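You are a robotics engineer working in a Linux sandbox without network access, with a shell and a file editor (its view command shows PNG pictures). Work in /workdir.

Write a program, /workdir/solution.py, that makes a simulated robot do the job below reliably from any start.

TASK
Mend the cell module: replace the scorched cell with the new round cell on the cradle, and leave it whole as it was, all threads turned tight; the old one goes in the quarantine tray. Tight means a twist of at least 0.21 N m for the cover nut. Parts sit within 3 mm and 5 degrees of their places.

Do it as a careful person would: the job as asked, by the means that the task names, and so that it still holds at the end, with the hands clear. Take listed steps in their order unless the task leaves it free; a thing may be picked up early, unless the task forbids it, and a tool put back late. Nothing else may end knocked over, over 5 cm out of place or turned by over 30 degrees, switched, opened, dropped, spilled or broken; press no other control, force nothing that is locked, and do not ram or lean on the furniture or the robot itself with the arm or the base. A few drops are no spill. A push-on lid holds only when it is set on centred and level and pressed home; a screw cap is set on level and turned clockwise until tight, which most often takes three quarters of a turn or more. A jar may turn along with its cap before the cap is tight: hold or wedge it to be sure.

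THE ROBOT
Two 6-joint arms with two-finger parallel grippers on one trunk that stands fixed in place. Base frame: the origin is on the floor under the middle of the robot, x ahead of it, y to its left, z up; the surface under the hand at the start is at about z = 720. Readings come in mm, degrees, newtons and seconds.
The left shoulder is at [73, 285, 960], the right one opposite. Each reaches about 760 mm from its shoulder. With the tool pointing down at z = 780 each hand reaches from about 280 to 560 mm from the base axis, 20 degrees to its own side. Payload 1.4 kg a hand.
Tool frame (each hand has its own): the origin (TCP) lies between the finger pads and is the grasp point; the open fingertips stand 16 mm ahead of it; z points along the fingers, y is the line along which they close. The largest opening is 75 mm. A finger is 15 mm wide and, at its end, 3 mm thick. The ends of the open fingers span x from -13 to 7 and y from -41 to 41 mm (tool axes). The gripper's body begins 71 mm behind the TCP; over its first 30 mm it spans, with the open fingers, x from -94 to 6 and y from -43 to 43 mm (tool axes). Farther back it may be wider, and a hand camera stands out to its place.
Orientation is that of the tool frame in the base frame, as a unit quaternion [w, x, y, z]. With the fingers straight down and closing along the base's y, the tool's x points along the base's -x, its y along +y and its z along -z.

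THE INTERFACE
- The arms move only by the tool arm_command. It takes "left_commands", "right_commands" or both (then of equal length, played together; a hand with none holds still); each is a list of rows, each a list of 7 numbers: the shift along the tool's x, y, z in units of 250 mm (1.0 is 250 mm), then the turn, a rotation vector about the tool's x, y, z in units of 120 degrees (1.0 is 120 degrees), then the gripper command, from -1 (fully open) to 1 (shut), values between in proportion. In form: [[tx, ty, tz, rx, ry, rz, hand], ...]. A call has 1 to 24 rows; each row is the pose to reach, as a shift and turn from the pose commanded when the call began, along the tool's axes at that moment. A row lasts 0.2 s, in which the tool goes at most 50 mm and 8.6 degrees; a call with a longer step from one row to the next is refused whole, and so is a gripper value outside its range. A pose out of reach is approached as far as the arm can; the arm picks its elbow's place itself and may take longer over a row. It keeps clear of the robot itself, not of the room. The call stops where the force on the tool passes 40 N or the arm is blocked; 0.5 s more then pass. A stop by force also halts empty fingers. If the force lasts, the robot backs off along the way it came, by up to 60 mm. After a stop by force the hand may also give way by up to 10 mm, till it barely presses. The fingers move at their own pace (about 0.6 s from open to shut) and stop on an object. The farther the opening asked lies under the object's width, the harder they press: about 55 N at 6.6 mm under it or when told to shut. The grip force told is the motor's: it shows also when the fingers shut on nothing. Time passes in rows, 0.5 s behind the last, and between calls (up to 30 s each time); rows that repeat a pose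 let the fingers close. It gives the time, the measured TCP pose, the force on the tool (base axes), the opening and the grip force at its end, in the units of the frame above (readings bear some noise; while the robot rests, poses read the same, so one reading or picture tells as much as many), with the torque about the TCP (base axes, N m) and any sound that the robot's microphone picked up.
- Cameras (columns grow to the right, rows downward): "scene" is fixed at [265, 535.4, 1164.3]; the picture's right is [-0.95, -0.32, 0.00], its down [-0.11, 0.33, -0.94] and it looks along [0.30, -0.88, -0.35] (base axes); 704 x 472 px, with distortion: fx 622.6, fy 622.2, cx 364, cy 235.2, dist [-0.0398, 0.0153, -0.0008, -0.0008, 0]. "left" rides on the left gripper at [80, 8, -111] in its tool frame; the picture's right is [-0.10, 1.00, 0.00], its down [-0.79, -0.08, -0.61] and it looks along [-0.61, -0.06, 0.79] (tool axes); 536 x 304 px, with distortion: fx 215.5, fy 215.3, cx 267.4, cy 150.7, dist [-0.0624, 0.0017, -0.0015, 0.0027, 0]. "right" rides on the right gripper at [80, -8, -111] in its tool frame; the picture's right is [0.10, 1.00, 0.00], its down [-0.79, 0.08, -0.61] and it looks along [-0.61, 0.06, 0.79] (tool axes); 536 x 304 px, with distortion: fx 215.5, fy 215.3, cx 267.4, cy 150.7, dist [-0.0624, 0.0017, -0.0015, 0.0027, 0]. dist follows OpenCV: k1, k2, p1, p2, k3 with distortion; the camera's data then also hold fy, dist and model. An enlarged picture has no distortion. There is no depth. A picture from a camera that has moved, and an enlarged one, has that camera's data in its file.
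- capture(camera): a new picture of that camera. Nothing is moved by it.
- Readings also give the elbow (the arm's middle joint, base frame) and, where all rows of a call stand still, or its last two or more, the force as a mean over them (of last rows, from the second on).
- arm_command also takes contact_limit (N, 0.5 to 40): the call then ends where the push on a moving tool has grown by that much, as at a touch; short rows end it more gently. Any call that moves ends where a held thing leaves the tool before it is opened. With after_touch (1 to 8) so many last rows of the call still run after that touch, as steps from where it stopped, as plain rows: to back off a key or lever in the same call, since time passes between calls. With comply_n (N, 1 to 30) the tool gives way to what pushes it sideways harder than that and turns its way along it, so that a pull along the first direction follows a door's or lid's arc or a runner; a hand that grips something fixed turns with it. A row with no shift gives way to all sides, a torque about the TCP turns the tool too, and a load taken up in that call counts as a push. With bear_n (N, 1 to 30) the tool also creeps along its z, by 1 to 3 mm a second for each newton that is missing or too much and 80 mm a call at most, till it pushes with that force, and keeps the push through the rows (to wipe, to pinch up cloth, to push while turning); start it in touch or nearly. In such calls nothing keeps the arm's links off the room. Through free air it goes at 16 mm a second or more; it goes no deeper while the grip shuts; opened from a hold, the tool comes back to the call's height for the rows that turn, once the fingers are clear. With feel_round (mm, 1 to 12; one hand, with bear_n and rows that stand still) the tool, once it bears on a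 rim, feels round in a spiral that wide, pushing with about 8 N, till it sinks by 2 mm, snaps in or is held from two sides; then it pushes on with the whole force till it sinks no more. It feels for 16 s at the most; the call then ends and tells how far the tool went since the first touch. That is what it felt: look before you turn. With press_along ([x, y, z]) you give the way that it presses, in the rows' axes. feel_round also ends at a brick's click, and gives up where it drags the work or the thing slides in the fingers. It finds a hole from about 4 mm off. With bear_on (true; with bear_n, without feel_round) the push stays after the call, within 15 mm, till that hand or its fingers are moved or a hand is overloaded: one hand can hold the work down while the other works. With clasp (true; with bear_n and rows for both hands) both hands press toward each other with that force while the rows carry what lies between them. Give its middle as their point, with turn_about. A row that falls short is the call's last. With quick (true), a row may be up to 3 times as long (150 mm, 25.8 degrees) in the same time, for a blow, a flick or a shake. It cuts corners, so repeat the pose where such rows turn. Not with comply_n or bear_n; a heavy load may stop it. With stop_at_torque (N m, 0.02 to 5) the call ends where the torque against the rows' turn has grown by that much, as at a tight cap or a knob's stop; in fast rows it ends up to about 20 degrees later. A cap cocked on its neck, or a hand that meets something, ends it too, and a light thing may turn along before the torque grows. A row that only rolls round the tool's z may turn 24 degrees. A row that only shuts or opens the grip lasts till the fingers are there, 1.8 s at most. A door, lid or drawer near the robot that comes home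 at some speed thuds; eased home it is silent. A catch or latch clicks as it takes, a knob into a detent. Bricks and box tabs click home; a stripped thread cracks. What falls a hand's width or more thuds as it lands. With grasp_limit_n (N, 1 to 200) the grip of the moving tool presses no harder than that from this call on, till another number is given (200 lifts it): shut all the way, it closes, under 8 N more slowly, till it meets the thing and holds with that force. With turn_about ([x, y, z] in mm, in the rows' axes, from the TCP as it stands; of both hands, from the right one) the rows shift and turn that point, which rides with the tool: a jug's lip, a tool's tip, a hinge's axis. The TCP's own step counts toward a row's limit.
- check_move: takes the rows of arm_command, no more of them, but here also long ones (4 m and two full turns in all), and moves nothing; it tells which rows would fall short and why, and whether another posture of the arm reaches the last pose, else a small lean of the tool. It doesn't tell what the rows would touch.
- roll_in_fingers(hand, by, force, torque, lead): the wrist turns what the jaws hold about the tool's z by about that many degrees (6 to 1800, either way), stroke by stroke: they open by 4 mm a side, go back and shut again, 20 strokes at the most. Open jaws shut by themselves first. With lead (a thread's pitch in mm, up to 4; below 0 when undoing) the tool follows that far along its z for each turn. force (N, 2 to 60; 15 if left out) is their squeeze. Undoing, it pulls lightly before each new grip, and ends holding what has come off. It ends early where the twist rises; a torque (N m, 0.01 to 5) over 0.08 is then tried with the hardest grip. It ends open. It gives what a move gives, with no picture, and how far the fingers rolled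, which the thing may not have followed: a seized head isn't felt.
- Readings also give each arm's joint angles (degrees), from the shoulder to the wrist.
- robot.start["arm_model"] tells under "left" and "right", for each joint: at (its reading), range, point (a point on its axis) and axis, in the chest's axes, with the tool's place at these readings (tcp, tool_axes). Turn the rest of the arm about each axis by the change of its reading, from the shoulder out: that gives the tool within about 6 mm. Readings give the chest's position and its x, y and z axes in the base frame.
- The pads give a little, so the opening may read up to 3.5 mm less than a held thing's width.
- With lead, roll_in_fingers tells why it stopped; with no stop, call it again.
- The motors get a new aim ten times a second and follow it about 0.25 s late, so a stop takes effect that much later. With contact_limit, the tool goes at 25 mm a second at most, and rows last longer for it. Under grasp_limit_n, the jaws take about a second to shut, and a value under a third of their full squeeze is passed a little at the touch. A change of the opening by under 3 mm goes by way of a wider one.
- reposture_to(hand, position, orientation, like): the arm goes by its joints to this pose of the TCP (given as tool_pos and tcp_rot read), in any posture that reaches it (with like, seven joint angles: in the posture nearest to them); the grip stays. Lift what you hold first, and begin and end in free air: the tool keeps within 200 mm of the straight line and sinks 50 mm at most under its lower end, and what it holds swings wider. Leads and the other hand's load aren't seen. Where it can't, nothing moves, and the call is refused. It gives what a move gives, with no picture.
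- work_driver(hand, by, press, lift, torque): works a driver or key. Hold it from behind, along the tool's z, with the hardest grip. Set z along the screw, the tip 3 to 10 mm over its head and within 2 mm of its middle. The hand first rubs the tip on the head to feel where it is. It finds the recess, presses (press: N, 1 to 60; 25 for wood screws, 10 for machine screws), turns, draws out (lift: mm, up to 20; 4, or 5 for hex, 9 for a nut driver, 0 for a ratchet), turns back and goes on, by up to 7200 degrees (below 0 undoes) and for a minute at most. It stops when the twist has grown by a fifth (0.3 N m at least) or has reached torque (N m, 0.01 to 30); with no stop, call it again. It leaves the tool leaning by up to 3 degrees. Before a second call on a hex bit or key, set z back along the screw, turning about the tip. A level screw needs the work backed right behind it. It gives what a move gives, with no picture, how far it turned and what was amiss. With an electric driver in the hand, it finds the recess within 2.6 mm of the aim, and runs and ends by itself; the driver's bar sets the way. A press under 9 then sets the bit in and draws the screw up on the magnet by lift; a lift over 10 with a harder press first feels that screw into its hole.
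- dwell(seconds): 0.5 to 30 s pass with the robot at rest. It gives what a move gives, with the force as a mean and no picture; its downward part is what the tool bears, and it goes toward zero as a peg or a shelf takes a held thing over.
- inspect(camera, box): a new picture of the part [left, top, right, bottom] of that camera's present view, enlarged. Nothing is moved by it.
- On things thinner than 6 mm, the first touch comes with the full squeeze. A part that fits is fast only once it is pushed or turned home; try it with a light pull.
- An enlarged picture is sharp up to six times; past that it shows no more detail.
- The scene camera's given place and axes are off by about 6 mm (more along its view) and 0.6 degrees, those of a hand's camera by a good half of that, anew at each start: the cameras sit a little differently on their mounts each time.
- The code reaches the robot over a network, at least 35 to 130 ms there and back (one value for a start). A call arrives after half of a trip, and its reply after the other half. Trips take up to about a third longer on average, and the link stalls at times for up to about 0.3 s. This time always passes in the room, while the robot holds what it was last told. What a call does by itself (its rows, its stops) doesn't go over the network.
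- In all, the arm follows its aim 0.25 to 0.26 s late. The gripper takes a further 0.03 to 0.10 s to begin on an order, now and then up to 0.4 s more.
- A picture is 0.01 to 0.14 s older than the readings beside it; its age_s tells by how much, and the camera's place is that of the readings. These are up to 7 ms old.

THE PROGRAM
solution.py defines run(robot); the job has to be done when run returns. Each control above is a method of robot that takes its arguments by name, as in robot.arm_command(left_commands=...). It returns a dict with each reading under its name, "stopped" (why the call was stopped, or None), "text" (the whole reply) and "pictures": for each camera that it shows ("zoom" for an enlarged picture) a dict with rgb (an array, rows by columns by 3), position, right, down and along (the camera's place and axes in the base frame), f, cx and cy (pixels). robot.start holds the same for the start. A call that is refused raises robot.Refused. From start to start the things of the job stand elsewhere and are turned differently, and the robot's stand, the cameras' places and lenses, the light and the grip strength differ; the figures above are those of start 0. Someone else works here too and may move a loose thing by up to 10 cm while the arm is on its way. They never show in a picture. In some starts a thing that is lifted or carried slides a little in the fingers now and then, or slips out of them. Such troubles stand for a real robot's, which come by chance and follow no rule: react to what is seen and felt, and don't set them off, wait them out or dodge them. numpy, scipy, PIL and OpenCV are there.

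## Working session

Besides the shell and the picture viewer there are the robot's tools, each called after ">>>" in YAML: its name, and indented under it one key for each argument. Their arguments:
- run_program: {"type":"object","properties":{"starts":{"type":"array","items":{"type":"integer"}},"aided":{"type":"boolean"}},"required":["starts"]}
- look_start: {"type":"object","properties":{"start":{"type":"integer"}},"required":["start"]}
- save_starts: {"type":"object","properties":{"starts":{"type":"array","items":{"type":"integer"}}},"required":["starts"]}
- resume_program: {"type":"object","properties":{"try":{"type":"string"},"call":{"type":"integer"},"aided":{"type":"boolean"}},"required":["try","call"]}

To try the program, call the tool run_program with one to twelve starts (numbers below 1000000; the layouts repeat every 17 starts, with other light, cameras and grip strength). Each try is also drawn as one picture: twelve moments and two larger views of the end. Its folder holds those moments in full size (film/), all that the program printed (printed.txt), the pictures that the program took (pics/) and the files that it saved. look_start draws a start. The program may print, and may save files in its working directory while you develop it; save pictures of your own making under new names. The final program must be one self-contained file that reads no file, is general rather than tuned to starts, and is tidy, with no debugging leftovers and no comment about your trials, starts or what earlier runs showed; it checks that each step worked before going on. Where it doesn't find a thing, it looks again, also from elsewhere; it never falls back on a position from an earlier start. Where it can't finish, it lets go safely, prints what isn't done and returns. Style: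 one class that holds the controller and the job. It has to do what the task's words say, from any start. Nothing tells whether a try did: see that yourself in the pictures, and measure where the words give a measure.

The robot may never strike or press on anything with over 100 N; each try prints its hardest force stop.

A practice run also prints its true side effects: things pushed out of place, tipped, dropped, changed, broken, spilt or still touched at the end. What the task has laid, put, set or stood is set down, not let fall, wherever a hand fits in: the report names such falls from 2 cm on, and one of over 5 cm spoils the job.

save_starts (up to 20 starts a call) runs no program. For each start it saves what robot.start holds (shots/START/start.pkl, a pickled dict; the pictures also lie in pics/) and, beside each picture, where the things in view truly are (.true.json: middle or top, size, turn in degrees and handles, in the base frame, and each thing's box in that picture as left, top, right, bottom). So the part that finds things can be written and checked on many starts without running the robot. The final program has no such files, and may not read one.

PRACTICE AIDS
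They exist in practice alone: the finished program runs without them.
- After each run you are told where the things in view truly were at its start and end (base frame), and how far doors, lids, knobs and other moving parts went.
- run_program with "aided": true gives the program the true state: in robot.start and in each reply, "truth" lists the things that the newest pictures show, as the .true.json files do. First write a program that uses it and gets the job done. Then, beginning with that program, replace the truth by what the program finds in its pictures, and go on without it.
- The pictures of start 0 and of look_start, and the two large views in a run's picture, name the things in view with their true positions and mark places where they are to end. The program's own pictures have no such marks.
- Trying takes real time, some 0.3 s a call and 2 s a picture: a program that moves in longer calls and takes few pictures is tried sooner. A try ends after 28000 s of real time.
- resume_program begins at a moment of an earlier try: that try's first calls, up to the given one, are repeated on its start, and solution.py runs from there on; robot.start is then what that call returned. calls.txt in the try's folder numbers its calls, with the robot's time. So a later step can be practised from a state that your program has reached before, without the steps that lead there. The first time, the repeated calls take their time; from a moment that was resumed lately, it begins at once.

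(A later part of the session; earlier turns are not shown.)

```bash
cd /workdir; cat src/40_kin.py src/50_vision.py src/52_find.py
```

```text
# ---------------------------------------------------------------- the arms and hands

JOINT_LOW = np.array([-148, -88, 14, -88, 2, -118.0])
JOINT_HIGH = np.array([173, 118, 175, 88, 178, 118.0])
UPPER_ARM, FOREARM, FOREARM_BEND = 264.0, float(np.hypot(245, 60)), heading((245, 60))
# How far each joint trails its aim by friction, either way and per N m of load, and how far its link trails the motor by play.
FRICTION_LAG = np.array([[0.42, 0.25, 0.7, 0.5, 0.6, 0.65], [0.42, 0.2, 1.0, 0.5, 0.6, 0.65]])
LOAD_LAG = np.array([0, 0.1, 0, 0.55, 0, 0])
PLAY = np.array([0.24, 0.05, 0.03, 0.03, 0.11, 0.09])
LEAST_STEP = np.array([0.2, 0.25, 0.12, 0.06, 0.06, 0.1])
STIFFNESS = np.array([75, 75, 75, 10, 10, 10.0])
USUAL_ERRORS = np.r_[np.zeros(6), 0.05, 0.05, 0.4, PLAY]
WRIST_FRICTION = 0.12
OPENING = 75.0


def hinge(axis, degrees, then):
    """A stack of poses: a turn about one axis, then a shift."""
    first, second = (axis + 1) % 3, (axis + 2) % 3
    pose = np.tile(np.eye(4), np.shape(degrees) + (1, 1))
    cos, sin = np.cos(np.radians(degrees)), np.sin(np.radians(degrees))
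    pose[..., first, first], pose[..., first, second] = cos, -sin
    pose[..., second, first], pose[..., second, second] = sin, cos
    return pose @ shift(*then)


def links(arm, joints):
    """Frames at the shoulder, elbow, wrist, the hand's root and the tool, for one set of joint angles or many."""
    angle = np.moveaxis(np.asarray(joints, float), -1, 0)
    shoulder = shift(*arm.root) @ hinge(2, -arm.side * angle[0], (20, 0, 0))
    elbow = shoulder @ hinge(1, angle[1], (0, 0, UPPER_ARM))
    wrist = elbow @ hinge(1, angle[2] - 90, (245, 0, 60))
    hand = wrist @ hinge(1, angle[3] - 90, (0, 0, -74))
    tool = hand @ hinge(0, arm.side * (angle[4] - 90), (0, 0, 0)) @ hinge(2, arm.side * angle[5], (-44, 0, -166.3))
    return shoulder, elbow, wrist, hand, tool @ np.diag([-1.0, 1, -1, 1])


def forward(arm, joints):
    return links(arm, joints)[-1]


def inverse(arm, pose):
    """Joint angles for one tool pose or many; nan where it is out of reach."""
    x, z = pose[..., :3, 0], pose[..., :3, 2]
    hand = pose[..., :3, 3] - 166.3 * z - 44 * x - arm.root
    out = unit(hand * (1, 1, 0))
    side = np.cross(Z, out)
    pitch = np.arctan2((z * out).sum(-1), -z[..., 2])
    lower = np.sin(pitch)[..., None] * out - np.cos(pitch)[..., None] * Z
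    wrist = hand - 74 * lower
    reach, height = (wrist * out).sum(-1) - 20, wrist[..., 2]
    with np.errstate(invalid="ignore"):
        bend = np.arccos((reach ** 2 + height ** 2 - UPPER_ARM ** 2 - FOREARM ** 2) / (2 * UPPER_ARM * FOREARM))
    lift = np.arctan2(reach, height) - np.arctan2(FOREARM * np.sin(bend), UPPER_ARM + FOREARM * np.cos(bend))
    elbow = bend + np.radians(FOREARM_BEND)
    back = np.cross(side, lower)
    roll = np.arctan2((np.cross(back, x) * z).sum(-1), (back * x).sum(-1))
    swing = np.arcsin(np.clip((z * side).sum(-1), -1, 1))
    return np.degrees(np.stack([-arm.side * np.arctan2(out[..., 1], out[..., 0]), lift, elbow,
                                np.pi - pitch - lift - elbow, np.pi / 2 + arm.side * swing, -arm.side * roll], -1))


def leeway(joints):
    """Degrees to the nearest joint limit, the stretched elbow counting as a limit; below zero if out of reach."""
    room = np.minimum(joints - JOINT_LOW, JOINT_HIGH - joints) - (0, 0, 10, 0, 0, 0)
    return np.nan_to_num(room.min(-1), nan=-99.0)


def spare_reach(joints):
    """The leeway as about the millimetres that the tool could go on, which are few once the elbow is nearly stretched."""
    return np.minimum(1.2 * leeway(joints), ((np.nan_to_num(joints[..., 2]) - JOINT_LOW[2]) ** 2 - 100) / 70)


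def gravity_load(arm, joints):
    """Rough torque of the arm's own weight on the shoulder, elbow and wrist (N m)."""
    shoulder, elbow, wrist, _, tool = links(arm, joints)
    weights = ((elbow[..., :3, 3], 15.0), (wrist[..., :3, 3], 10.0), (carry(tool, (-44, 0, -130)), 10.0))
    return np.stack([sum(weight * ((place - joint[..., :3, 3]) * shoulder[..., :3, 0]).sum(-1)
                         for place, weight in weights[first:]) / 1000
                     for first, joint in enumerate((shoulder, elbow, wrist))], -1)


def joint_errors(arm, joints, play=0.0, terms=None):
    """How far the links stand from the read joint angles: zero errors, sag under weight, and play."""
    terms = arm.terms if terms is None else terms
    sag = np.zeros(np.shape(joints))
    sag[..., 1:4] = terms[6:9] * gravity_load(arm, np.nan_to_num(joints))
    return terms[:6] + sag - play * terms[9:15]


def solve(arm, pose):
    """The joint readings at which the tool truly has this pose."""
    joints = inverse(arm, pose)
    return joints - joint_errors(arm, joints - arm.terms[:6])


def pointing_down(place, yaw, lean=0.0):
    """A tool pose with the camera behind the fingers as seen along yaw, and the fingers leaning that way."""
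    return frame(turn(yaw * Z) @ turn(-lean * Y) @ np.diag([-1.0, 1, -1]), place)


def finger_outline(gap):
    """The edges of the two fingers that the hand's camera sees against the background."""
    lines = (((5.6, 3.5, 13.6), (5.6, 7.67, -9.2), -Y), ((5.5, 8.75, -12.6), (5.5, 17.5, -32.7), -Y),
             ((3.7, 0.2, 16.2), (-4.8, 0.2, 16.3), Y), ((-8.26, 0.22, 13.8), (-17.7, 0.22, 3.8), Y),
             ((5.7, 0.8, 15.6), (5.7, 2.4, 15.6), -Z))
    return Shape([], [(line_rows((start + Y * gap / 2) * mirror, (end + Y * gap / 2) * mirror, inward * mirror, ANY, 1.0),
                       unit(X - Z)) for start, end, inward in lines for mirror in ((1, 1, 1), (1, -1, 1))])


def hand_hulls(gap):
    """Corners of convex pieces that together cover the hand as its camera sees it."""
    tip = [(6.5, -1, 17.5), (6.5, 4.5, 17.5), (-6, -1, 17.5), (-6, 4.5, 17.5), (6.5, 9.5, -11), (6.5, -1, -11),
           (-36, -1, -9), (-36, 9.5, -9)]
    root = tip[4:] + [(x, y, z) for x in (6.5, -98) for y in (-1, 29) for z in (-51, -71)]
    body = [(x, y, z) for x in (7, -96) for y in (-48, 48) for z in (-60, -105)]
    return [(np.array(part) + Y * gap / 2) * (1, side, 1) for part in (tip, root) for side in (1, -1)] + [np.array(body)]


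def hand_shape(gap):
    """Boxes in the tool's axes that cover the hand as another camera sees it."""
    steps = ((-8, 17, 4), (-18, 11, 6), (-27, 2, 8), (-38, -7, 12), (-60, -16, 19), (-98, -36, 28))
    fingers = [Box((back, low, -71), (6, low + thick, tip)) for back, tip, thick in steps for low in (gap / 2, -gap / 2 - thick)]
    return Shape(fingers + [Box((-96, -46, -105), (7, 46, -66)), Box((0, -20, -137), (103, 20, -103)), Drum(-44, 0, 36, -240, -100)])


def hand_balls(gap):
    """Balls (x, y, z, radius) in the tool's axes that fill the fingers, the hand and its camera."""
    finger = [(x, 1.7, 14.6, 1.7) for x in (4, 0, -4)] + [(x, 2.3, 8, 2.3) for x in (3.3, -4, -11)]
    finger += [(x, 3, 0, 3) for x in (2.6, -8, -19)] + [(x, 4.2, -11, 4.2) for x in (1.5, -10, -21, -32)]
    finger += [(x, 7, -25, 7) for x in (-1, -15, -30, -45)] + [(x, 9, -40, 9) for x in (-3, -20, -40, -60)]
    finger += [(x, 11, -60, 11) for x in (-5, -25, -45, -65, -86)]
    finger = np.array(finger) + (0, gap / 2, 0, 0)
    body = [(x, y, -79, 15) for x in (-8, -32, -56, -81) for y in (-30, 0, 30)] + [(-84, 0, -103, 14)]
    body += [(-44, 0, z, 31) for z in (-110, -140, -170, -200)]
    camera = [(x, 0, -124, 10) for x in (0, 20, 40, 60)] + [(86, y, -120, 17) for y in (-7, 7)]
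    return np.vstack([finger, finger * (1, -1, 1, 1), body, camera])


def arm_balls(arm, joints):
    """Centres and radii of balls that fill the forearm and the wrist."""
    _, elbow, wrist, hand, _ = links(arm, joints)
    forearm = carry(wrist, [(-share * 245, 0, -share ** 3 * 60) for share in np.linspace(0, 1, 6)])
    motor = carry(hand, [(45, 0, 0), (45, 0, 40)])
    return np.concatenate([forearm, motor], -2), np.array([46.0] * 6 + [40.0] * 2)


# ---------------------------------------------------------------- pictures

def make_view(picture):
    """A picture with its lens; pose is the camera's place as the readings give it."""
    rgb = np.ascontiguousarray(picture["rgb"]).astype(np.float32)
    axes = np.array([picture["right"], picture["down"], picture["along"]], float).T
    return SimpleNamespace(rgb=cv2.GaussianBlur(rgb, (0, 0), 0.8), size=np.array(rgb.shape[1::-1]), hulls=[],
                           pose=frame(Rotation.from_matrix(axes).as_matrix(), picture["position"]),
                           focal=np.array([picture["f"], picture.get("fy", picture["f"])], float),
                           centre=np.array([picture["cx"], picture["cy"]], float),
                           dist=np.array(picture.get("dist", np.zeros(5)), float))


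def project(view, points):
    """Pixels of points given in the camera's axes; those outside its cone land far off the picture."""
    depth = np.maximum(points[..., 2], 1e-3)
    x, y = points[..., 0] / depth, points[..., 1] / depth
    k1, k2, p1, p2, k3 = view.dist
    square = x * x + y * y
    radial = 1 + square * (k1 + square * (k2 + square * k3))
    flat = np.stack([x * radial + 2 * p1 * x * y + p2 * (square + 2 * x * x),
                     y * radial + p1 * (square + 2 * y * y) + 2 * p2 * x * y], -1)
    return np.where(((depth > 1) & (square < 3.5))[..., None], flat * view.focal + view.centre, -1e4)


def in_sight(view, points, border=2.0):
    """Which points, given in the camera's axes, lie in the picture and not behind the camera's own hand."""
    pixels = project(view, points)
    result = ((pixels > border) & (pixels < view.size - 1 - border)).all(-1)
    flat = points[..., :2] / np.maximum(points[..., 2:], 1e-3)
    for hull in view.hulls:
        rim = cv2.convexHull((hull[:, :2] / hull[:, 2:]).astype(np.float32))[:, 0]
        inward = (np.roll(rim, -1, 0) - rim)[:, ::-1] * (-1, 1)
        result &= (flat @ inward.T < (rim * inward).sum(1)).any(-1)
    return result


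def colours(view, pixels):
    grid = np.asarray(pixels, np.float32)
    found = cv2.remap(view.rgb, grid.reshape(len(grid), -1, 2), None, cv2.INTER_LINEAR, borderMode=cv2.BORDER_REPLICATE)
    return found.reshape(grid.shape[:-1] + (3,))


def unscreened(points, eye, screens, margin=0.5):
    """Which points no screen, a (shape, pose) pair, hides from the eye."""
    result = np.ones(points.shape[:-1], bool)
    for shape, pose in screens:
        result &= ~hidden(shape, carry(inv(pose), eye), carry(inv(pose), points), margin)
    return result


def match_edges(view, shape, pose, screens, millimetres):
    """For each edge sample in sight, the best fitting edge of the picture within so many millimetres across it."""
    rows = edges(shape, inv(pose)[:3, 3])
    points = carry(pose, rows[:, :3])
    keep = in_sight(view, points, 4) & unscreened(points, np.zeros(3), screens)
    if keep.sum() < 8:
        return None
    rows, points = rows[keep], points[keep]
    pixels = project(view, points)
    along = unit(project(view, points + 0.2 * rows[:, 3:6] @ pose[:3, :3].T) - pixels)
    across = along[:, ::-1] * (1, -1)
    inner = project(view, points + 0.2 * rows[:, 6:9] @ pose[:3, :3].T) - pixels
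    across *= np.where((inner * across).sum(1) < 0, -1, 1)[:, None]
    scale = view.focal[0] / points[:, 2]
    width = max(2.0, millimetres * np.median(scale))
    step = max(0.5, width / 20)
    offsets = np.arange(-np.ceil(width / step) - 3, np.ceil(width / step) + 4) * step
    line = pixels[:, None] + offsets[None, :, None] * across[:, None]
    profile = np.sqrt(sum(colours(view, line + side * along[:, None]) for side in (-1.5, 0, 1.5)) / 3 + 4)
    slope = profile[:, 4:] + profile[:, 3:-1] - profile[:, 1:-3] - profile[:, :-4]
    offsets, colour = offsets[3:-3], rows[:, 9:]
    answer = np.where(colour.any(1)[:, None], np.einsum("nkc,nc->nk", slope, colour), np.linalg.norm(slope, axis=2) / 1.7)
    middle = answer[:, 1:-1]
    peaks = np.where((middle >= answer[:, :-2]) & (middle > answer[:, 2:]), middle, 0)
    best = np.argmax(np.sqrt(np.maximum(peaks, 0)) * np.exp(-0.5 * (offsets / width) ** 2), 1)
    each = np.arange(len(rows))
    before, peak, after = (answer[each, best + k] for k in range(3))
    exact = offsets[best] + step * np.clip(0.5 * (before - after) / (before - 2 * peak + after - 1e-9), -1, 1)
    return SimpleNamespace(points=rows[:, :3], found=pixels + exact[:, None] * across, across=across, scale=scale,
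                           strength=np.clip((peaks[each, best] - 0.2) / 0.6, 0, 1))


def fit_edges(view, shape, guess, spread, reach, screens=(), pivot=(0, 0, 0)):
    """Refine the pose of a shape on the edges of a picture; poses are given as view.pose is.

    spread is the doubt of the guess: three shifts and three turns in the shape's axes, about the pivot.
    reach is how far an edge is looked for at first. support is the share of the edges in sight that were found.
    """
    to_camera = inv(view.pose)
    screens = [(screen, to_camera @ pose) for screen, pose in screens]
    start = pose = to_camera @ guess @ shift(*pivot)
    spread, back = np.asarray(spread, float), inv(shift(*pivot))
    for millimetres in np.geomspace(reach, 0.6, 3 + int(2 * np.log2(reach))):
        match = match_edges(view, shape, pose @ back, screens, millimetres)
        if match is None:
            return SimpleNamespace(pose=guess, support=0.0, count=0)

        def misses(trial):
            return ((project(view, carry(trial @ back, match.points)) - match.found) * match.across).sum(1) / match.scale

        for tight in (1.0, 0.6, 0.4):
            miss = misses(pose)
            slopes = np.stack([(misses(pose @ twist(0.01 * step)) - miss) / 0.01 for step in np.eye(6)], 1)
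            width = np.maximum(tight * millimetres, np.hypot(0.25, 0.6 / match.scale))
            weight = match.strength / (1 + (miss / width) ** 2) ** 2 / width ** 2 * (np.abs(slopes).max(1) < 50)
            normal = (slopes.T * weight) @ slopes + np.diag(spread ** -2)
            pull = (slopes.T * weight) @ miss + untwist(inv(start) @ pose) / spread ** 2
            pose = pose @ twist(-np.linalg.solve(normal, pull))
    hits = (np.abs(misses(pose)) < 0.35 + 1 / match.scale) & (match.strength > 0.2)
    return SimpleNamespace(pose=view.pose @ pose @ back, support=float(hits.mean()), count=int(hits.sum()),
                           points=match.points, hits=hits)


def sight_weight(ray, size):
    """How well a picture along this ray, or each of these, tells the place of a thing of this size: inverse covariance."""
    length = np.linalg.norm(ray, axis=-1)[..., None, None]
    along = unit(ray)[..., :, None] * unit(ray)[..., None, :]
    return (np.eye(3) - along) / (0.2 + length / 2000) ** 2 + along / (0.5 + 0.4 * length / size) ** 2


def level_doubt(weight):
    """How far off, in the level, a place with this inverse covariance may be."""
    return np.sqrt(np.trace(inv(weight)[..., :2, :2], axis1=-2, axis2=-1))


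def plan_view(view, height, centre, half, pitch=1.0):
    """The picture redrawn on a level plane; also where it shows that plane, and the place of each pixel."""
    steps = np.arange(-half, half + pitch / 2, pitch)
    grid = np.stack(np.broadcast_arrays(centre[0] + steps[None], centre[1] + steps[:, None], height), -1)
    points = carry(inv(view.pose), grid)
    return colours(view, project(view, points)), in_sight(view, points), grid


def blobs(mask, grid, smallest, largest):
    """Middle, long direction, length and width of the patches of a plan view with so many pixels."""
    _, labels, stats, _ = cv2.connectedComponentsWithStats(mask.astype(np.uint8))
    found = []
    for label in np.flatnonzero((stats[1:, 4] > smallest) & (stats[1:, 4] < largest)) + 1:
        points = grid[labels == label]
        values, vectors = np.linalg.eigh(np.cov(points.T))
        length, width = np.sqrt(12 * np.maximum(values[[2, 1]], 0))
        found.append(SimpleNamespace(middle=points.mean(0), way=vectors[:, 2], length=length, width=width, points=points))
    return found


def lid_guesses(view, height, centre, half):
    """Poses of the lid that agree with a row of dark slots at about this height."""
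    rgb, shown, grid = plan_view(view, height, centre, half)
    grey = rgb.mean(2)
    ground = cv2.morphologyEx(grey, cv2.MORPH_CLOSE, np.ones((7, 7), np.uint8))
    bars = [bar for bar in blobs((grey < 0.84 * ground) & shown, grid, 50, 260) if 27 < bar.length < 46 and bar.width < 6.5]
    row = []
    for bar in bars:
        side = np.cross(bar.way, Z)
        near = [other for other in bars if abs(other.way @ bar.way) > 0.98 and norm(other.middle - bar.middle) < 140
                and abs((other.middle - bar.middle) @ bar.way) < 3 + 0.2 * norm(other.middle - bar.middle)]
        if len(near) > len(row):
            row, level = sorted(near, key=lambda other: other.middle @ side), np.c_[side, bar.way, Z]
    if len(row) < 4:
        return []
    gaps = np.diff([bar.middle @ level[:, 0] for bar in row])
    run = max(np.split(np.arange(len(row)), np.flatnonzero(np.abs(gaps / np.median(gaps) - 1) > 0.25) + 1), key=len)
    if not (4 <= len(run) <= 13 and 7.5 < np.median(gaps) < 13):
        return []
    row, numbers = [row[index] for index in run], np.arange(len(run))
    ends = np.array([bar.middle + sign * level[:, 1] * bar.length / 2 for bar in row for sign in (1, -1)])
    eye, start = view.pose[:3, 3], frame(level, ends.mean(0))
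    model = np.array([(10 * number, 18 * sign, LID_TOP) for number in numbers for sign in (1, -1)])
    middle = model.mean(0)

    def misses(six):
        return np.r_[400 * (unit(carry(start @ twist(six), model - middle) - eye) - unit(ends - eye)).ravel(), six[3:] / 2]

    pose = start @ twist(least_squares(misses, np.zeros(6)).x) @ shift(*-middle)
    return [pose @ shift(60 - 10 * first) for first in range(int(13 - numbers[-1]))]


def level(x, y, yaw=0.0, height=0.0):
    """An upright pose at some height over the table."""
    return frame(turn(Z * yaw), (x, y, TABLE + height))


def painted(rgb, paint):
    """Which colours count as red, green, brown, yellow, copper or black."""
    if paint == "black":
        return ~painted(rgb, "red") & ~painted(rgb, "green")
    low, high, strength = {"red": (-16, 12, 0.42), "green": (85, 165, 0.25), "brown": (14, 52, 0.3),
                           "yellow": (36, 64, 0.5), "copper": (10, 36, 0.35)}[paint]
    hue, purity, value = cv2.cvtColor(np.float32(rgb).reshape(-1, 1, 3) / 255, cv2.COLOR_RGB2HSV)[:, 0].T
    return ((low < wrap(hue)) & (wrap(hue) < high) & (purity > strength) & (value > 0.07)).reshape(np.shape(rgb)[:-1])


def at_height(view, point, height):
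    """Where the camera's ray through a point meets a level."""
    eye = view.pose[:3, 3]
    return eye + (point - eye) * (height - eye[2]) / (point[2] - eye[2])


def paint_share(view, poses, heights, paint, screens=()):
    """For cells at these poses, how much of the side that faces the camera shows this paint at these heights."""
    poses = np.asarray(poses)
    eye = carry(inv(poses), view.pose[:3, 3][None])[:, 0]
    around = np.arctan2(eye[:, 1], eye[:, 0])[:, None, None] + np.radians([-35, 0, 35])[:, None]
    spots = np.stack(np.broadcast_arrays(16 * np.cos(around), 16 * np.sin(around), np.array(heights, float)), -1)
    points = carry(poses, spots.reshape(len(poses), -1, 3))
    local = carry(inv(view.pose), points)
    shown = in_sight(view, local) & unscreened(points, view.pose[:3, 3], screens)
    return (painted(colours(view, project(view, local)), paint) & shown).sum(1) / np.maximum(shown.sum(1), 2)


def cell_likeness(view, poses, body, screens=()):
    """For each pose, how well the picture shows there a cell's red band, its body in this paint and its black band."""
    red, middle, black = (paint_share(view, poses, heights, paint, screens)
                          for heights, paint in (((29, 19), "red"), ((7, -2, -11), body), ((-22, -30), "black")))
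    return red * middle * (0.5 + 0.5 * black)


def lying(place, yaw):
    """The pose of a cell that lies with its red end toward yaw."""
    return frame(turn(Z * yaw) @ turn(Y * 90), place)


def standing(place, red_up):
    return frame(np.eye(3) if red_up else turn(Y * 180), place)


def cell_guesses(view, body, centre, half, floor=0.0, screens=()):
    """The likeliest poses of a cell, lying or standing, at the patches of its body's paint."""
    rgb, shown, grid = plan_view(view, TABLE + 30, centre, half, 2.0)
    guesses = []
    for patch in blobs(painted(rgb, body) & shown, grid, 25, 1200):
        toward, poses = unit(view.pose[:3, 3] - patch.middle), []
        for pose in [lying((0, 0, 16), yaw) for yaw in range(0, 360, 15)] + [standing((0, 0, 35), up) for up in (True, False)]:
            skin = 12 * unit(np.cross(pose[:3, 2], np.cross(toward, pose[:3, 2]))) - 2 * pose[:3, 2]
            poses.append(frame(pose[:3, :3], at_height(view, patch.middle, TABLE + floor + pose[2, 3] + skin[2]) - skin))
        likeness = cell_likeness(view, poses, body, screens)
        best = [np.argmax(likeness[:-2] + 0.3 * (np.roll(likeness[:-2], 1) + np.roll(likeness[:-2], -1))), -2, -1]
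        guesses += [(likeness[index], poses[index]) for index in best if likeness[index] > 0.3]
    return [pose for _, pose in sorted(guesses, key=lambda guess: -guess[0])[:5]]


def bridge_guesses(view, centre, half, rise):
    """Poses of a bridge at the copper patches of about its size; rise is the height of its origin over the table."""
    rgb, shown, grid = plan_view(view, TABLE + rise + 90, centre, half)
    copper = cv2.morphologyEx(np.uint8(painted(rgb, "copper") & shown), cv2.MORPH_OPEN, np.ones((5, 5), np.uint8))
    return [level(*patch.middle[:2], heading(patch.way), rise) for patch in blobs(copper, grid, 500, 2600) if patch.length > 40]


def nut_guesses(view, centre, half, lid=None):
    """Poses of a nut at the dark patches of about its size: on the table, or on the lid if its pose is given."""
    floor = 0.0 if lid is None else LID_TOP
    rgb, shown, grid = plan_view(view, TABLE + floor + 14, centre, half, 1.5)
    if lid is not None:
        shown &= distance(COVER, carry(inv(lid), grid)) < 15
    grey = rgb.max(2)
    ground = cv2.morphologyEx(grey, cv2.MORPH_CLOSE, np.ones((35, 35), np.uint8))
    dark = (grey < (0.72 if lid is None else 0.5) * ground) & shown
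    patches = blobs(cv2.morphologyEx(dark.astype(np.uint8), cv2.MORPH_OPEN, np.ones((5, 5), np.uint8)), grid, 130, 1500)
    smears = [NUT_HEIGHT * norm(patch.middle[:2] - view.pose[:2, 3]) / (view.pose[2, 3] - TABLE - floor) for patch in patches]
    return [level(*patch.middle[:2], height=floor) for patch, smear in zip(patches, smears) if patch.length < max(50, 35 + smear)]


def tray_guesses(view, centre, half):
    """Poses of the tray at the large yellow patches."""
    rgb, shown, grid = plan_view(view, TABLE + 22, centre, half, 4.0)
    guesses = []
    for patch in blobs(painted(rgb, "yellow") & shown, grid, 300, 1900):
        middle, size, yaw = cv2.minAreaRect(patch.points[:, :2].astype(np.float32))
        if 50 < min(size) and max(size) < 210:
            guesses += [level(*middle, yaw + quarter) for quarter in (0, 90)]
    return guesses


def tone(rgb):
    """Brightness and warmth of colours."""
    total = rgb.sum(-1) + 1
    return np.stack([np.log(total), (rgb[..., 0] - rgb[..., 2]) / total], -1)


def table_map(views, module):
    """A grid of the table's level, where bare table was seen on it, and where something brighter was."""
    plans = [plan_view(view, TABLE, (600, 0), 650, 5.0) for view in views]
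    grid = plans[0][2]
    beside = np.abs(distance(BASE, carry(inv(module), grid)) - 40) < 25
    bare, bright = np.zeros((2,) + beside.shape, bool)
    for hand in {view.hand for view in views}:
        own = [(tone(cv2.blur(rgb, (3, 3))), shown, view) for (rgb, shown, _), view in zip(plans, views) if view.hand == hand]
        samples = np.vstack([tones[shown & beside & unscreened(grid, view.pose[:3, 3], [(WHOLE, module)], 8)]
                             for tones, shown, view in own])
        for tones, shown, _ in own if len(samples) else ():
            light, warmth = np.moveaxis(tones - np.median(samples, 0), -1, 0)
            bare |= shown & (np.abs(warmth) < 0.017) & (light > -0.6) & (light < 0.45)
            bright |= shown & (light > 0.25) & (warmth > 0.017)
    bare = cv2.morphologyEx(bare.astype(np.uint8), cv2.MORPH_OPEN, np.ones((5, 5), np.uint8))
    labels = cv2.connectedComponents(bare)[1]
    return grid, (bare > 0) & np.isin(labels, labels[beside]), bright


def board_guesses(grid, bare, bright):
    """Poses of the instruction board at the long straight borders that have table before them and white behind."""
    rim = (cv2.dilate(bare.astype(np.uint8), np.ones((3, 3), np.uint8)) > 0) & ~bare
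    rim &= cv2.dilate((bright & ~bare).astype(np.uint8), np.ones((3, 3), np.uint8)) > 0
    pixels, guesses = np.argwhere(rim), []
    for _ in range(5):
        best = np.zeros(len(pixels), bool)
        for yaw in np.arange(-80.0, 81, 1.5):
            back = turn(Z * yaw) @ X
            behind = np.clip(pixels + np.round(3 * back[1::-1]).astype(int), 0, len(bare) - 1)
            depth = np.where(bare[tuple(behind.T)], -1e3, grid[tuple(pixels.T)] @ back)
            counts = np.convolve(np.histogram(depth, np.arange(200, 1100, 4))[0], np.ones(3), "same")
            near = np.abs(depth - 202 - 4 * counts.argmax()) < 6
            if near.sum() > best.sum():
                best, facing = near, yaw
        if best.sum() < 25:
            break
        pose = level(*grid[tuple(pixels[best].T)].mean(0)[:2], facing - 90)
        along = carry(inv(pose), grid[tuple(pixels[best].T)])[:, 0]
        middles = np.arange(along.min() - 200, along.max() + 200, 5)
        counts = (np.abs(along - middles[:, None]) < 208).sum(1)
        fitting = middles[counts >= counts.max() - 1]
        guesses += [pose @ shift(x) @ spin(-X * BOARD_LEAN) for x in np.linspace(fitting[0], fitting[-1], 3)]
        pixels = pixels[~best]
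    return guesses
```

```bash
cd /workdir; cat src/54_kinds.py src/60_control.py src/62_plan.py
```

```text
# ---------------------------------------------------------------- what is handled, and how

# look is the shape whose edges are fitted; spread is the doubt of a guess.
Kind = namedtuple("Kind", "look body middle spread weight balls", defaults=[0.0, ()])
# pose is the tool's in the part's axes; the fingers come with this opening and close on this width.
Grasp = namedtuple("Grasp", "pose width opening cost", defaults=[0.0])
LID_BALLS = [(x, y, 88, 16) for x in np.linspace(-96, 96, 9) for y in (-13, 13)]
KINDS = {"module": Kind(None, BASE, (0, 0, 80), (5, 5, 6, 2, 2, 3)),
         "tray": Kind(TRAY_OUTLINE, TRAY, (0, 0, 20), (12, 12, 6, 1, 1, 10)),
         "lid": Kind(LID, LID, (0, 0, 90), (5, 5, 6, 2, 2, 3), 3.6, LID_BALLS),
         "comb": Kind(LOADED_COMB, LOADED_COMB, (0, 0, 80), (5, 5, 6, 2, 2, 3), 1.8, LID_BALLS),
         "cover": Kind(COVER, COVER, (0, 0, 94), (5, 5, 6, 2, 2, 3), 1.8,
                       [(x, y, 94, 10) for x in np.linspace(-100, 100, 11) for y in (-18, 18)]),
         "bridge": Kind(BRIDGE, BRIDGE, (0, 0, 90), (3, 3, 3, 1, 2, 5), 0.3, [(x, 0, 90, 10) for x in (-20, 0, 20)]),
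         "nut": Kind(NUT, NUT, (0, 0, 11), (5, 5, 3, 0.7, 0.7, 0.01), 0.1, [(0, 0, 11, 14), (0, 0, 7, 7)]),
         "cell": Kind(CELL, CELL, (0, 0, 0), (6, 6, 6, 2, 2, 0.01), 1.2, [(0, 0, z, 17) for z in (-20, 0, 20)])}
NUTS = dict(zip(("left nut", "right nut"), STUDS))
PAINT = {"old cell": "brown", "new cell": "green"}
ROUND = (*NUTS, *PAINT)
# The parts that go over the studs, and what each of them hides.
PLATES = {"lid": (*PAINT,), "comb": (*PAINT,), "cover": ("comb", *BRIDGES)}
SPINS = np.array([spin(Z * angle) for angle in range(0, 360, 10)])


def kind_of(name):
    return KINDS[name.split()[-1]]


def spins_of(name):
    """The turns about its own axis that leave a part as it was."""
    return SPINS if name in ROUND else SPINS[:1]


def underside(name):
    return corners(kind_of(name).body)[:, 2].min()


def foot_of(name, pose):
    """The middle of the lower end of a part that stands in this pose, in its own axes."""
    return Z * underside(name) * np.sign(pose[2, 2])


def pinch(height, slant, depth=8.0):
    """The tool's pose in a part's axes: it grips the z axis at this height, its own z turned away from it by slant."""
    return shift(z=height) @ spin(Y * slant) @ shift(2.5, 0, -depth)


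def from_above(tips, lean):
    """A pinch from above that leans the camera down and has the fingertips at this height."""
    return pinch(tips + 8.3 * np.cos(np.radians(lean)) + 8.1 * abs(np.sin(np.radians(lean))), 180 - lean)


def nut_grasp(lean):
    return Grasp(from_above(6.5, lean), 27.3, 42.0)


def nut_grasps():
    return [nut_grasp(lean) for lean in (5, 20, 35, 50)]


def righting_grasps():
    """Grasps with which a nut that has toppled can be turned over, a quarter turn at a time."""
    poses = [from_above(6.5, lean) for lean in (-32, 5, 25, 46, 60, -46)] + [pinch(11.5, slant) for slant in (70, 90, 110, -70, -90, -110)]
    poses += [shift(z=NUT_HEIGHT) @ spin(Y * 180) @ from_above(4, lean) for lean in (-30, 5, 25, 45)]
    return [Grasp(pose, 27.3, 42.0) for pose in poses]


def cell_grasps():
    """Grasps over either end, slanted ones on the side, and the one from end to end."""
    grasps = [Grasp(spin(X * quarter) @ pinch(0, 0), 70.0, OPENING, 10.0) for quarter in (90, -90)]
    for end, way in ((0, -1), (180, 1)):
        for slant in (-30, -20, -10, 0, 10, 20, 30):
            grasps.append(Grasp(pinch(way * 23 * np.cos(np.radians(slant)), end + slant), 32.0, 46.0, abs(slant) / 5))
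        for slant in (-62, -55, -48, -40, 40, 48, 55, 62, 75, 90, 105):
            grasps += [Grasp(pinch(way * share * np.cos(np.radians(slant)), end + slant, 10), 32.0, 44.0, 6.0) for share in (5, 18)]
    return grasps


def flat_grasps(name):
    """Grasps across a plate, which take all of the lid, or on the handle of a bridge."""
    tips, width, opening = (90.5, 13.6, 30.0) if name in BRIDGES else (underside(name) + 2.5 + (name == "cover"), 54.0, OPENING)
    return [Grasp(spin(Z * half) @ from_above(tips, lean), width, opening, abs(lean) / 4)
            for half in (0, 180) for lean in range(-15, 31, 5)]


def lowest_point(tool, gap):
    """The height of the lowest point of the hand."""
    balls = hand_balls(gap)
    return (carry(tool, balls[:, :3])[:, 2] - balls[:, 3]).min()


def floor_of(name, pose):
    """The height of the lowest point of a thing in this pose."""
    return min(carry(pose, corners(Shape([solid])))[:, 2].min() if isinstance(solid, Box) else
               carry(pose, [(solid.x, solid.y, solid.bottom), (solid.x, solid.y, solid.top)])[:, 2].min()
               - solid.radius * norm(pose[2, :2]) for solid in kind_of(name).body.solids)


def resting(name, pose, floor=TABLE):
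    """The pose at rest on a floor of this height that is nearest to a measured one; a round part may lean on something."""
    rotation, middle = turn(Z * heading(pose[:3, 0])), kind_of(name).middle
    if name in ROUND:
        tilt = between(pose[:3, 2], Z)
        tilt = tilt if 22 < tilt % 90 < 68 else 90 * round(tilt / 90)
        rotation = turn(Z * heading(pose[:3, 2]) * (0 < tilt < 180)) @ turn(Y * tilt)
    pose = frame(rotation, carry(pose, middle) - rotation @ middle)
    return shift(z=floor - floor_of(name, pose)) @ pose


def tumbled(name, pose, tilts):
    """A round part at the same spot, tilted in all directions by each of these angles."""
    middle, floor = kind_of(name).middle, floor_of(name, pose)
    turns = [turn(Z * yaw) @ turn(Y * tilt) for tilt in tilts for yaw in range(0, 360, 30 if tilt % 180 else 360)]
    poses = [frame(rotation, carry(pose, middle) - rotation @ middle) for rotation in turns]
    return [shift(z=floor - floor_of(name, pose)) @ pose for pose in poses]


def lookouts(arm):
    """High poses from which the hand's camera sees the table; the arm waits in the last one."""
    return [solve(arm, pointing_down((x, y * arm.side, z), yaw * arm.side, lean)) for x, y, z, yaw, lean in
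            ((380, 110, 1020, 0, 24), (330, 200, 990, -15, 0), (340, 420, 1000, 12, 6), (310, 380, 1020, -12, 24))]


def spread_out(points, count, first=0):
    """Indices of so many points that lie far from each other."""
    chosen = [first]
    while len(chosen) < min(count, len(points)):
        chosen.append(int(np.linalg.norm(points[:, None] - points[chosen], axis=2).min(1).argmax()))
    return chosen


class CellModuleRepair:
    """Drives the two arms by their joints, keeps a map of the things on the table, and does the job."""

    def __init__(self, robot):
        self.robot = robot
        self.things, self.stands, self.drag = {}, [], {}
        self.random, self.reason, self.pocket = np.random.default_rng(0), None, None
        self.arms = [self.make_arm(name, side) for name, side in (("left", 1), ("right", -1))]
        self.read(robot.start)
        for arm in self.arms:
            arm.aim = arm.joints.copy()
            arm.lens = make_view(robot.start["pictures"][arm.name])
            arm.mount = arm.finger_mount = arm.given_mount = inv(arm.read_pose) @ arm.lens.pose

    def make_arm(self, name, side):
        start = self.robot.start
        points = np.array(start["arm_model"][name]["point"]) + start["chest position"]
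        return SimpleNamespace(name=name, side=side, root=np.r_[points[0, :2], points[1, 2]], joints=None,
                               play=np.zeros(6), lag=FRICTION_LAG.copy(),
                               opening=OPENING, held=None, terms=USUAL_ERRORS, sightings=[])

    # ------------------------------------------------------------ readings and motion

    def read(self, reply):
        for arm in self.arms:
            if f"{arm.name}_tool_pos" in reply:
                joints = np.delete(np.array(reply[f"{arm.name}_joint angles"], float), 2)
                if arm.joints is not None:
                    arm.play = np.clip(arm.play + (joints - arm.joints) / PLAY, -1, 1)
                arm.joints = joints
                arm.read_pose = frame(forward(arm, joints)[:3, :3], reply[f"{arm.name}_tool_pos"])
                arm.gap, arm.squeeze = reply[f"{arm.name}_finger_gap"], reply[f"{arm.name}_gripper_force"]
                arm.force, arm.moment = (np.array(reply[f"{arm.name}_{key}"], float) for key in ("wrist_force", "moment"))
        return reply

    def call(self, control, **arguments):
        return self.read(getattr(self.robot, control)(**arguments))

    @staticmethod
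    def correction(arm, joints, play, terms=None):
        """What takes a pose as it is read to where it truly is."""
        return forward(arm, joints + joint_errors(arm, joints, play, terms)) @ inv(forward(arm, joints))

    def tool(self, arm):
        """The true pose of the tool."""
        return self.correction(arm, arm.joints, arm.play) @ arm.read_pose

    def send(self, arm, aims, opening=None, **options):
        """Set the fingers, then give the motors these aims, a row each or more; False if it was stopped."""
        last, stride = forward(arm, arm.aim), 3 if options.get("quick") else 1
        poses = [] if opening is None else [last]
        arm.opening = arm.opening if opening is None else float(np.clip(opening, 0, OPENING))
        for pose in forward(arm, np.array(aims)):
            length, angle = apart(last, pose)
            count = int(np.ceil(max(length / 45, angle / 7.8, 1e-6) / stride))
            poses += [blend(last, pose, (step + 1) / count) for step in range(count)]
            last = pose
        for first in range(0, len(poses), 24):
            start = inv(forward(arm, arm.aim))
            rows = [np.r_[untwist(start @ pose) / np.repeat([250, 120], 3), 1 - 2 * arm.opening / OPENING].tolist()
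                    for pose in poses[first:first + 24]]
            reply = self.call("arm_command", **{f"{arm.name}_commands": rows}, **options)
            if reply["stopped"] or "out of reach" in reply["text"]:
                arm.aim, self.reason = arm.joints.copy(), reply["stopped"] or "out of reach"
                return False
            arm.aim = inverse(arm, poses[first:first + 24][-1])
        return True

    @staticmethod
    def lead(arm, joints, way):
        """How far the aims must lie from the joints to bear what is held and to move each joint its way."""
        load = np.r_[0, np.abs(gravity_load(arm, joints)), 0, 0]
        lead = way * (np.where(way > 0, arm.lag[0], arm.lag[1]) + LOAD_LAG * load)
        if arm.held:
            heights = forward(arm, joints + np.vstack([np.zeros(6), 0.1 * np.eye(6)]))[:, 2, 3]
            lead += np.degrees(kind_of(arm.held.name).weight * (heights[1:] - heights[0]) / np.radians(100) / STIFFNESS)
        return lead

    def follow(self, arm, path, opening=None, free=False, **options):
        """Follow a path of joint readings; if it runs through free air, learn the joints' friction from how it ends."""
        aims, trail = [], arm.joints.copy()
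        for joints in path:
            trail = np.clip(trail, joints - 0.15, joints + 0.15)
            aims.append(joints + self.lead(arm, joints, (joints - trail) / 0.15))
        aims += aims[-1:] * (3 if options.get("quick") else 1)
        recent = path[-1] - (path[-4] if len(path) > 3 else arm.joints)
        if not self.send(arm, np.clip(aims, JOINT_LOW + (0, 0, 3, 0, 0, 0), JOINT_HIGH), opening, **options):
            return False
        if free:
            short = np.clip(path[-1] - arm.joints, -0.5, 0.5)
            arm.lag += 0.15 * np.array([short * (recent > 0.4), -short * (recent < -0.4)])
            arm.lag = np.clip(arm.lag, FRICTION_LAG - 0.4, FRICTION_LAG + 0.4)
        return True

    def grip(self, arm, opening):
        self.send(arm, [arm.aim], opening)

    def anchor(self, arm):
        """Make the motors' aim known by naming the present pose as the one to reach."""
        pose = forward(arm, arm.joints)
        aim = arm.joints.copy()
        try:
            self.call("reposture_to", hand=arm.name, position=pose[:3, 3].tolist(), like=np.insert(aim, 2, 0).tolist(),
                      orientation=np.roll(Rotation.from_matrix(pose[:3, :3]).as_quat(), 1).tolist())
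            arm.aim = aim
        except self.robot.Refused:
            pass

    # ------------------------------------------------------------ cameras

    def hand_view(self, arm, view):
        """Add the true place of the camera, and what its hand hides, to a picture just taken."""
        arm.read_pose = view.pose @ inv(arm.given_mount)
        view.hand, view.read_pose, view.joints, view.play = arm.name, arm.read_pose, arm.joints, arm.play
        view.pose, view.hulls = self.camera(arm, view), self.hulls(arm)
        return view

    def camera(self, arm, view, values=None):
        """The true pose of a hand's camera when it took a picture."""
        terms, mount = (arm.terms, arm.mount) if values is None else values
        return self.correction(arm, view.joints, view.play, terms) @ view.read_pose @ mount

    def enlarge(self, camera, lens, pixels):
        """An enlarged picture of the part of a camera's view that holds these pixels."""
        low, high = np.clip(pixels.min(0), 0, lens.size), np.clip(pixels.max(0), 0, lens.size)
        half = lens.size / 2 * np.clip(((high - low) / lens.size).max(), 1 / 6, 1)
        middle = np.clip((low + high) / 2, half, lens.size - half)
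        box = np.round(np.r_[middle - half, middle + half]).astype(int).tolist()
        return make_view(self.call("inspect", camera=camera, box=box)["pictures"]["zoom"])

    def snap(self, arm, points=None, border=8.0):
        """A picture from a hand's camera: the whole view, or enlarged on these points."""
        if points is None:
            return self.hand_view(arm, make_view(self.call("capture", camera=arm.name)["pictures"][arm.name]))
        seen = carry(inv(self.tool(arm) @ arm.mount), points)
        pixels = project(arm.lens, np.vstack([seen + border * way for way in (X, -X, Y, -Y)]))
        pixels = pixels[pixels[:, 0] > -1e4] if (pixels[:, 0] > -1e4).any() else np.array([(0, 0), arm.lens.size])
        return self.hand_view(arm, self.enlarge(arm.name, arm.lens, pixels))

    def find_mount(self, arm):
        """Measure where the camera sits on the hand from its picture of the fingers."""
        shape = finger_outline(arm.gap)
        view = self.snap(arm, carry(self.tool(arm), np.vstack([rows[:, :3] for rows, _ in shape.marks])))
        view.hulls = []
        fits = [fit_edges(view, shape, self.tool(arm) @ shift(*offset), (4, 4, 4, 0.02, 0.02, 0.02), 6)
                for offset in np.vstack([np.zeros(3), 4 * np.eye(3), -4 * np.eye(3)])]
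        fit = max(fits, key=lambda fit: fit.count)
        if fit.support > 0.8:
            arm.mount = arm.finger_mount = inv(fit.pose) @ view.pose
        return fit.support > 0.8

    def calibrate(self):
        """Fit the arms' joint errors and camera mounts, and the places where the module stood, to its sightings."""
        pivot = shift(z=80)
        usual = np.r_[USUAL_ERRORS, np.zeros(6)]
        doubt = np.r_[[2.0] * 6, 0.06, 0.08, 0.5, 0.02 + 0.4 * PLAY, [0.5] * 3, [0.35] * 3]

        def unpack(values):
            errors = [(own[:15], twist(own[15:]) @ arm.finger_mount) for arm, own in zip(self.arms, values[:42].reshape(2, -1))]
            return errors, [level(*place) for place in values[42:].reshape(-1, 3)]

        def misses(values):
            errors, places = unpack(values)
            parts = [(values[:42] - np.tile(usual, 2)) / np.tile(doubt, 2)]
            for arm, own in zip(self.arms, errors):
                parts += [untwist(inv(places[stand] @ pivot) @ self.camera(arm, view, own) @ seen @ pivot) / noise
                          for view, seen, noise, stand in arm.sightings]
            return np.concatenate(parts)

        start = np.r_[usual, usual, np.ravel([(*pose[:2, 3], heading(pose[:3, 0])) for pose in self.stands])]
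        errors, self.stands = unpack(least_squares(misses, start, loss="soft_l1", f_scale=2.0, ftol=1e-4).x)
        for arm, own in zip(self.arms, errors):
            arm.terms, arm.mount = own
        self.things["module"].pose = self.stands[-1]

    # ------------------------------------------------------------ paths

    def balls(self, arm, joints, gap=None):
        """Centres and radii of balls that fill the arm and its hand: as that is now, or empty and open by gap."""
        joints = np.nan_to_num(joints + joint_errors(arm, joints))
        hand = hand_balls(arm.opening if gap is None else gap)
        if arm.held and gap is None:
            load = np.array(kind_of(arm.held.name).balls)
            hand = np.vstack([hand, np.c_[carry(arm.held.grasp, load[:, :3]), load[:, 3]]])
        centres, radii = arm_balls(arm, joints)
        return np.concatenate([carry(forward(arm, joints), hand[:, :3]), centres], -2), np.r_[hand[:, 3], radii]

    def clearance(self, points, ignore=()):
        """Distance of points from the things on the map; beyond 120 mm it is only rough."""
        free = distance(TRUNK, points)
        for shape, pose in self.obstacles(ignore):
            local, ends = carry(inv(pose), points), corners(shape)
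            away = distance(Shape([Box(ends.min(0), ends.max(0))]), local)
            away[away < 120] = distance(shape, local[away < 120])
            free = np.minimum(free, away)
        return free

    def room(self, arm, joints, ignore=(), gap=None, alone=False):
        """The least distance from the arm to anything else, for each set of joint readings."""
        centres, radii = self.balls(arm, joints, gap)
        free = np.minimum(centres[..., 2] - TABLE, self.clearance(centres, ignore))
        if not alone:
            theirs, sizes = self.balls(self.other(arm), self.other(arm).joints)
            for centre, size in zip(theirs[sizes > 10], sizes[sizes > 10]):
                free = np.minimum(free, np.linalg.norm(centres - centre, axis=-1) - size - 25)
        return (free - radii).min(-1)

    def other(self, arm):
        return self.arms[arm is self.arms[0]]

    def stepped(self, arm, corners, pace):
        """A path through these sets of joint readings in even steps of about so many millimetres."""
        path = [corners[0]]
        for first, second in zip(corners, corners[1:]):
            count = int(np.ceil(self.travel_length(arm, first, second) / pace - 1e-6))
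            path += list(np.linspace(first, second, count + 1)[1:])

    @staticmethod
    def travel_length(arm, first, second):
        poses = forward(arm, np.linspace(first, second, 4))
        return sum(max(length, 5.5 * angle) for length, angle in map(apart, poses, poses[1:]))

    def route(self, arm, goal):
        """Corners of a free way from the present joint readings to the goal, or None; from tight ends it leads away."""
        start, lift = arm.joints, np.array([0, -1.0, 0.2, 0.6, 0, 0])
        ends = self.room(arm, np.array([start, goal]))
        if ends[1] < -20 or leeway(goal) < -4:
            return None

        def escapes(joints):
            found = inverse(arm, np.array([shift(z=up) @ forward(arm, joints) @ shift(z=-back)
                                           for up, back in ((45, 0), (0, 45), (110, 0), (60, 60))]))
            return [joints + lift * degrees for degrees in (0, 6, 14, 30)] + list(found[leeway(found) > 0])

        def free(corners, margin, growth):
            path = self.stepped(arm, corners, 10.0)
            gone = np.arange(len(path)) * growth
            needed = np.minimum(margin, np.minimum(ends[0] - 1 + gone, ends[1] - 1 + gone[::-1]))
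            return leeway(path).min() > min(0, leeway(start), leeway(goal)) - 0.5 and (self.room(arm, path) > needed).all()

        ways = sorted(([start, first, second, goal] for first in escapes(start) for second in escapes(goal)),
                      key=lambda way: np.linalg.norm(np.diff(way, axis=0), axis=1).sum())
        for spread in np.linspace(3, 25, 60):
            first, second = (end + lift * self.random.uniform(0, 30) + self.random.normal(0, spread, 6) for end in (start, goal))
            ways.append([start, first, second, goal])
        return next((way for limits in ((20, 1.5), (12, 0.3)) for way in ways if free(way, *limits)), None)

    def travel(self, arm, goal, pace=36.0):
        """Go to these joint readings round the things, speeding up and slowing down gently."""
        corners = self.route(arm, goal)
        if corners is None:
            raise Trouble(f"no free way for the {arm.name} arm")
        fine = self.stepped(arm, corners, 2.0)
        gone, marks = 0.0, []
        while gone < len(fine) - 1:
            gone += min(pace / 2, 3 + 0.6 * gone, 1.5 + 0.4 * (len(fine) - 1 - gone))
            marks.append(min(int(gone), len(fine) - 1))
        if not self.follow(arm, fine[marks + [-1]], free=True):
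            raise Trouble(f"the {arm.name} arm met something on its way")
        if (np.abs(goal - arm.joints) > (1.8, 3, 3.5, 2.8, 1.8, 1.8)).any() and self.room(arm, arm.joints) > 10:
            self.anchor(arm)
            self.follow(arm, [goal])

    def slide(self, arm, pose, pace=8.0, **options):
        """Move the tool to a true pose along a straight line."""
        start = self.tool(arm)
        length, angle = apart(start, pose)
        count = int(max(length, 3 * angle) / pace) + 1
        path = solve(arm, np.array([blend(start, pose, (step + 1) / count) for step in range(count)]))
        if leeway(path).min() < -8:
            raise Trouble(f"the {arm.name} arm cannot reach there")
        return self.follow(arm, path, **options)

    def draw_back(self, arm, length):
        """Move the tool back along itself, or else up or toward the shoulder, whichever is within reach."""
        start = self.tool(arm)
        ends = [start @ shift(z=-length), shift(z=length) @ start, shift(*length * unit(arm.root - start[:3, 3])) @ start]
        return self.slide(arm, next((end for end in ends if leeway(solve(arm, end)) > -3), ends[-1]), 4)

    def viewpoints(self, arm, points, count=600, near=70.0, far=220.0, lowest=33.0):
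        """Joint readings, drawn at random, at which the hand's camera sees most of these points from a safe place."""
        middle, draw = points.mean(0), self.random.uniform
        facing = heading(middle - arm.root)
        poses = np.array([pointing_down(middle, facing + draw(-25, 25), draw(-10, 50)) @ spin(X * draw(-20, 20))
                          @ spin(Z * draw(-100, 100)) @ shift(-80, 0, 111)
                          @ shift(*(111 + draw(near, far)) * np.array([draw(0.1, 0.6), draw(-0.35, 0.35), -1]))
                          for _ in range(count)])
        joints = solve(arm, poses)
        good = (leeway(joints) > 6) & (self.room(arm, joints, alone=True) > 45)
        lens = SimpleNamespace(**{**vars(arm.lens), "hulls": self.hulls(arm)})
        cameras = poses[good] @ arm.mount
        seen = in_sight(lens, carry(inv(cameras), points), 12).mean(-1)
        steep = unit(cameras[:, :3, 3] - middle)[:, 2]
        return joints[good][(seen > 0.85) & (steep > np.sin(np.radians(lowest)))]

    @staticmethod
    def hulls(arm):
        return [carry(inv(arm.mount), hull) for hull in hand_hulls(arm.gap)]

    def settle(self, arm, pose, point=(0, 0, 0), across=0.5, depth=1.5, tilt=0.8, tries=12):
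        """Bring the tool close to a true pose, judged at a point that rides with it; the wrist takes up small errors.

        Small steps of the joints scatter, so the tolerances grow from try to try. False if it did not get there.
        """
        weights = 1 / np.array([across, across, depth, tilt, tilt, 0.6 * tilt])
        extra = np.zeros(6)

        def miss(tool):
            return weights * np.r_[carry(pose, point) - carry(tool, point), angles(pose[:3, :3] @ tool[:3, :3].T)]

        for attempt in range(tries):
            tool, before = self.tool(arm), arm.joints
            error = miss(tool)
            if max(norm(error[:2]), np.abs(error[2:]).max()) < 1 + 0.02 * attempt ** 2:
                return True
            nudged = forward(arm, before + 0.1 * np.eye(6)) @ inv(forward(arm, before)) @ tool
            slopes = np.array([error - miss(other) for other in nudged]).T / 0.1
            moving = np.ones(6, bool)
            for _ in range(6):
                step = np.linalg.lstsq(np.vstack([slopes * moving, np.diag(0.1 / LEAST_STEP)]), np.r_[error, np.zeros(6)], None)[0]
                short = np.where(moving, np.abs(step) / LEAST_STEP, np.inf)
                if short.min() >= 1:
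                    break
                moving[short.argmin()] = False
            way = np.sign(step) * moving
            wanted = step * moving + (way - arm.play) * np.abs(way) * np.maximum(arm.terms[9:15], 0)
            if not self.send(arm, [before + wanted + self.lead(arm, before, way) + way * extra] * 2):
                raise Trouble(f"the {arm.name} hand was stopped: {self.reason}")
            gone = (arm.joints - before) * way
            extra += 0.15 * moving * (gone < 0.4 * np.abs(wanted)) - 0.5 * np.clip(gone - np.abs(wanted) - 0.1, 0, 0.6)
        return np.abs(miss(self.tool(arm))).max() < 2
```

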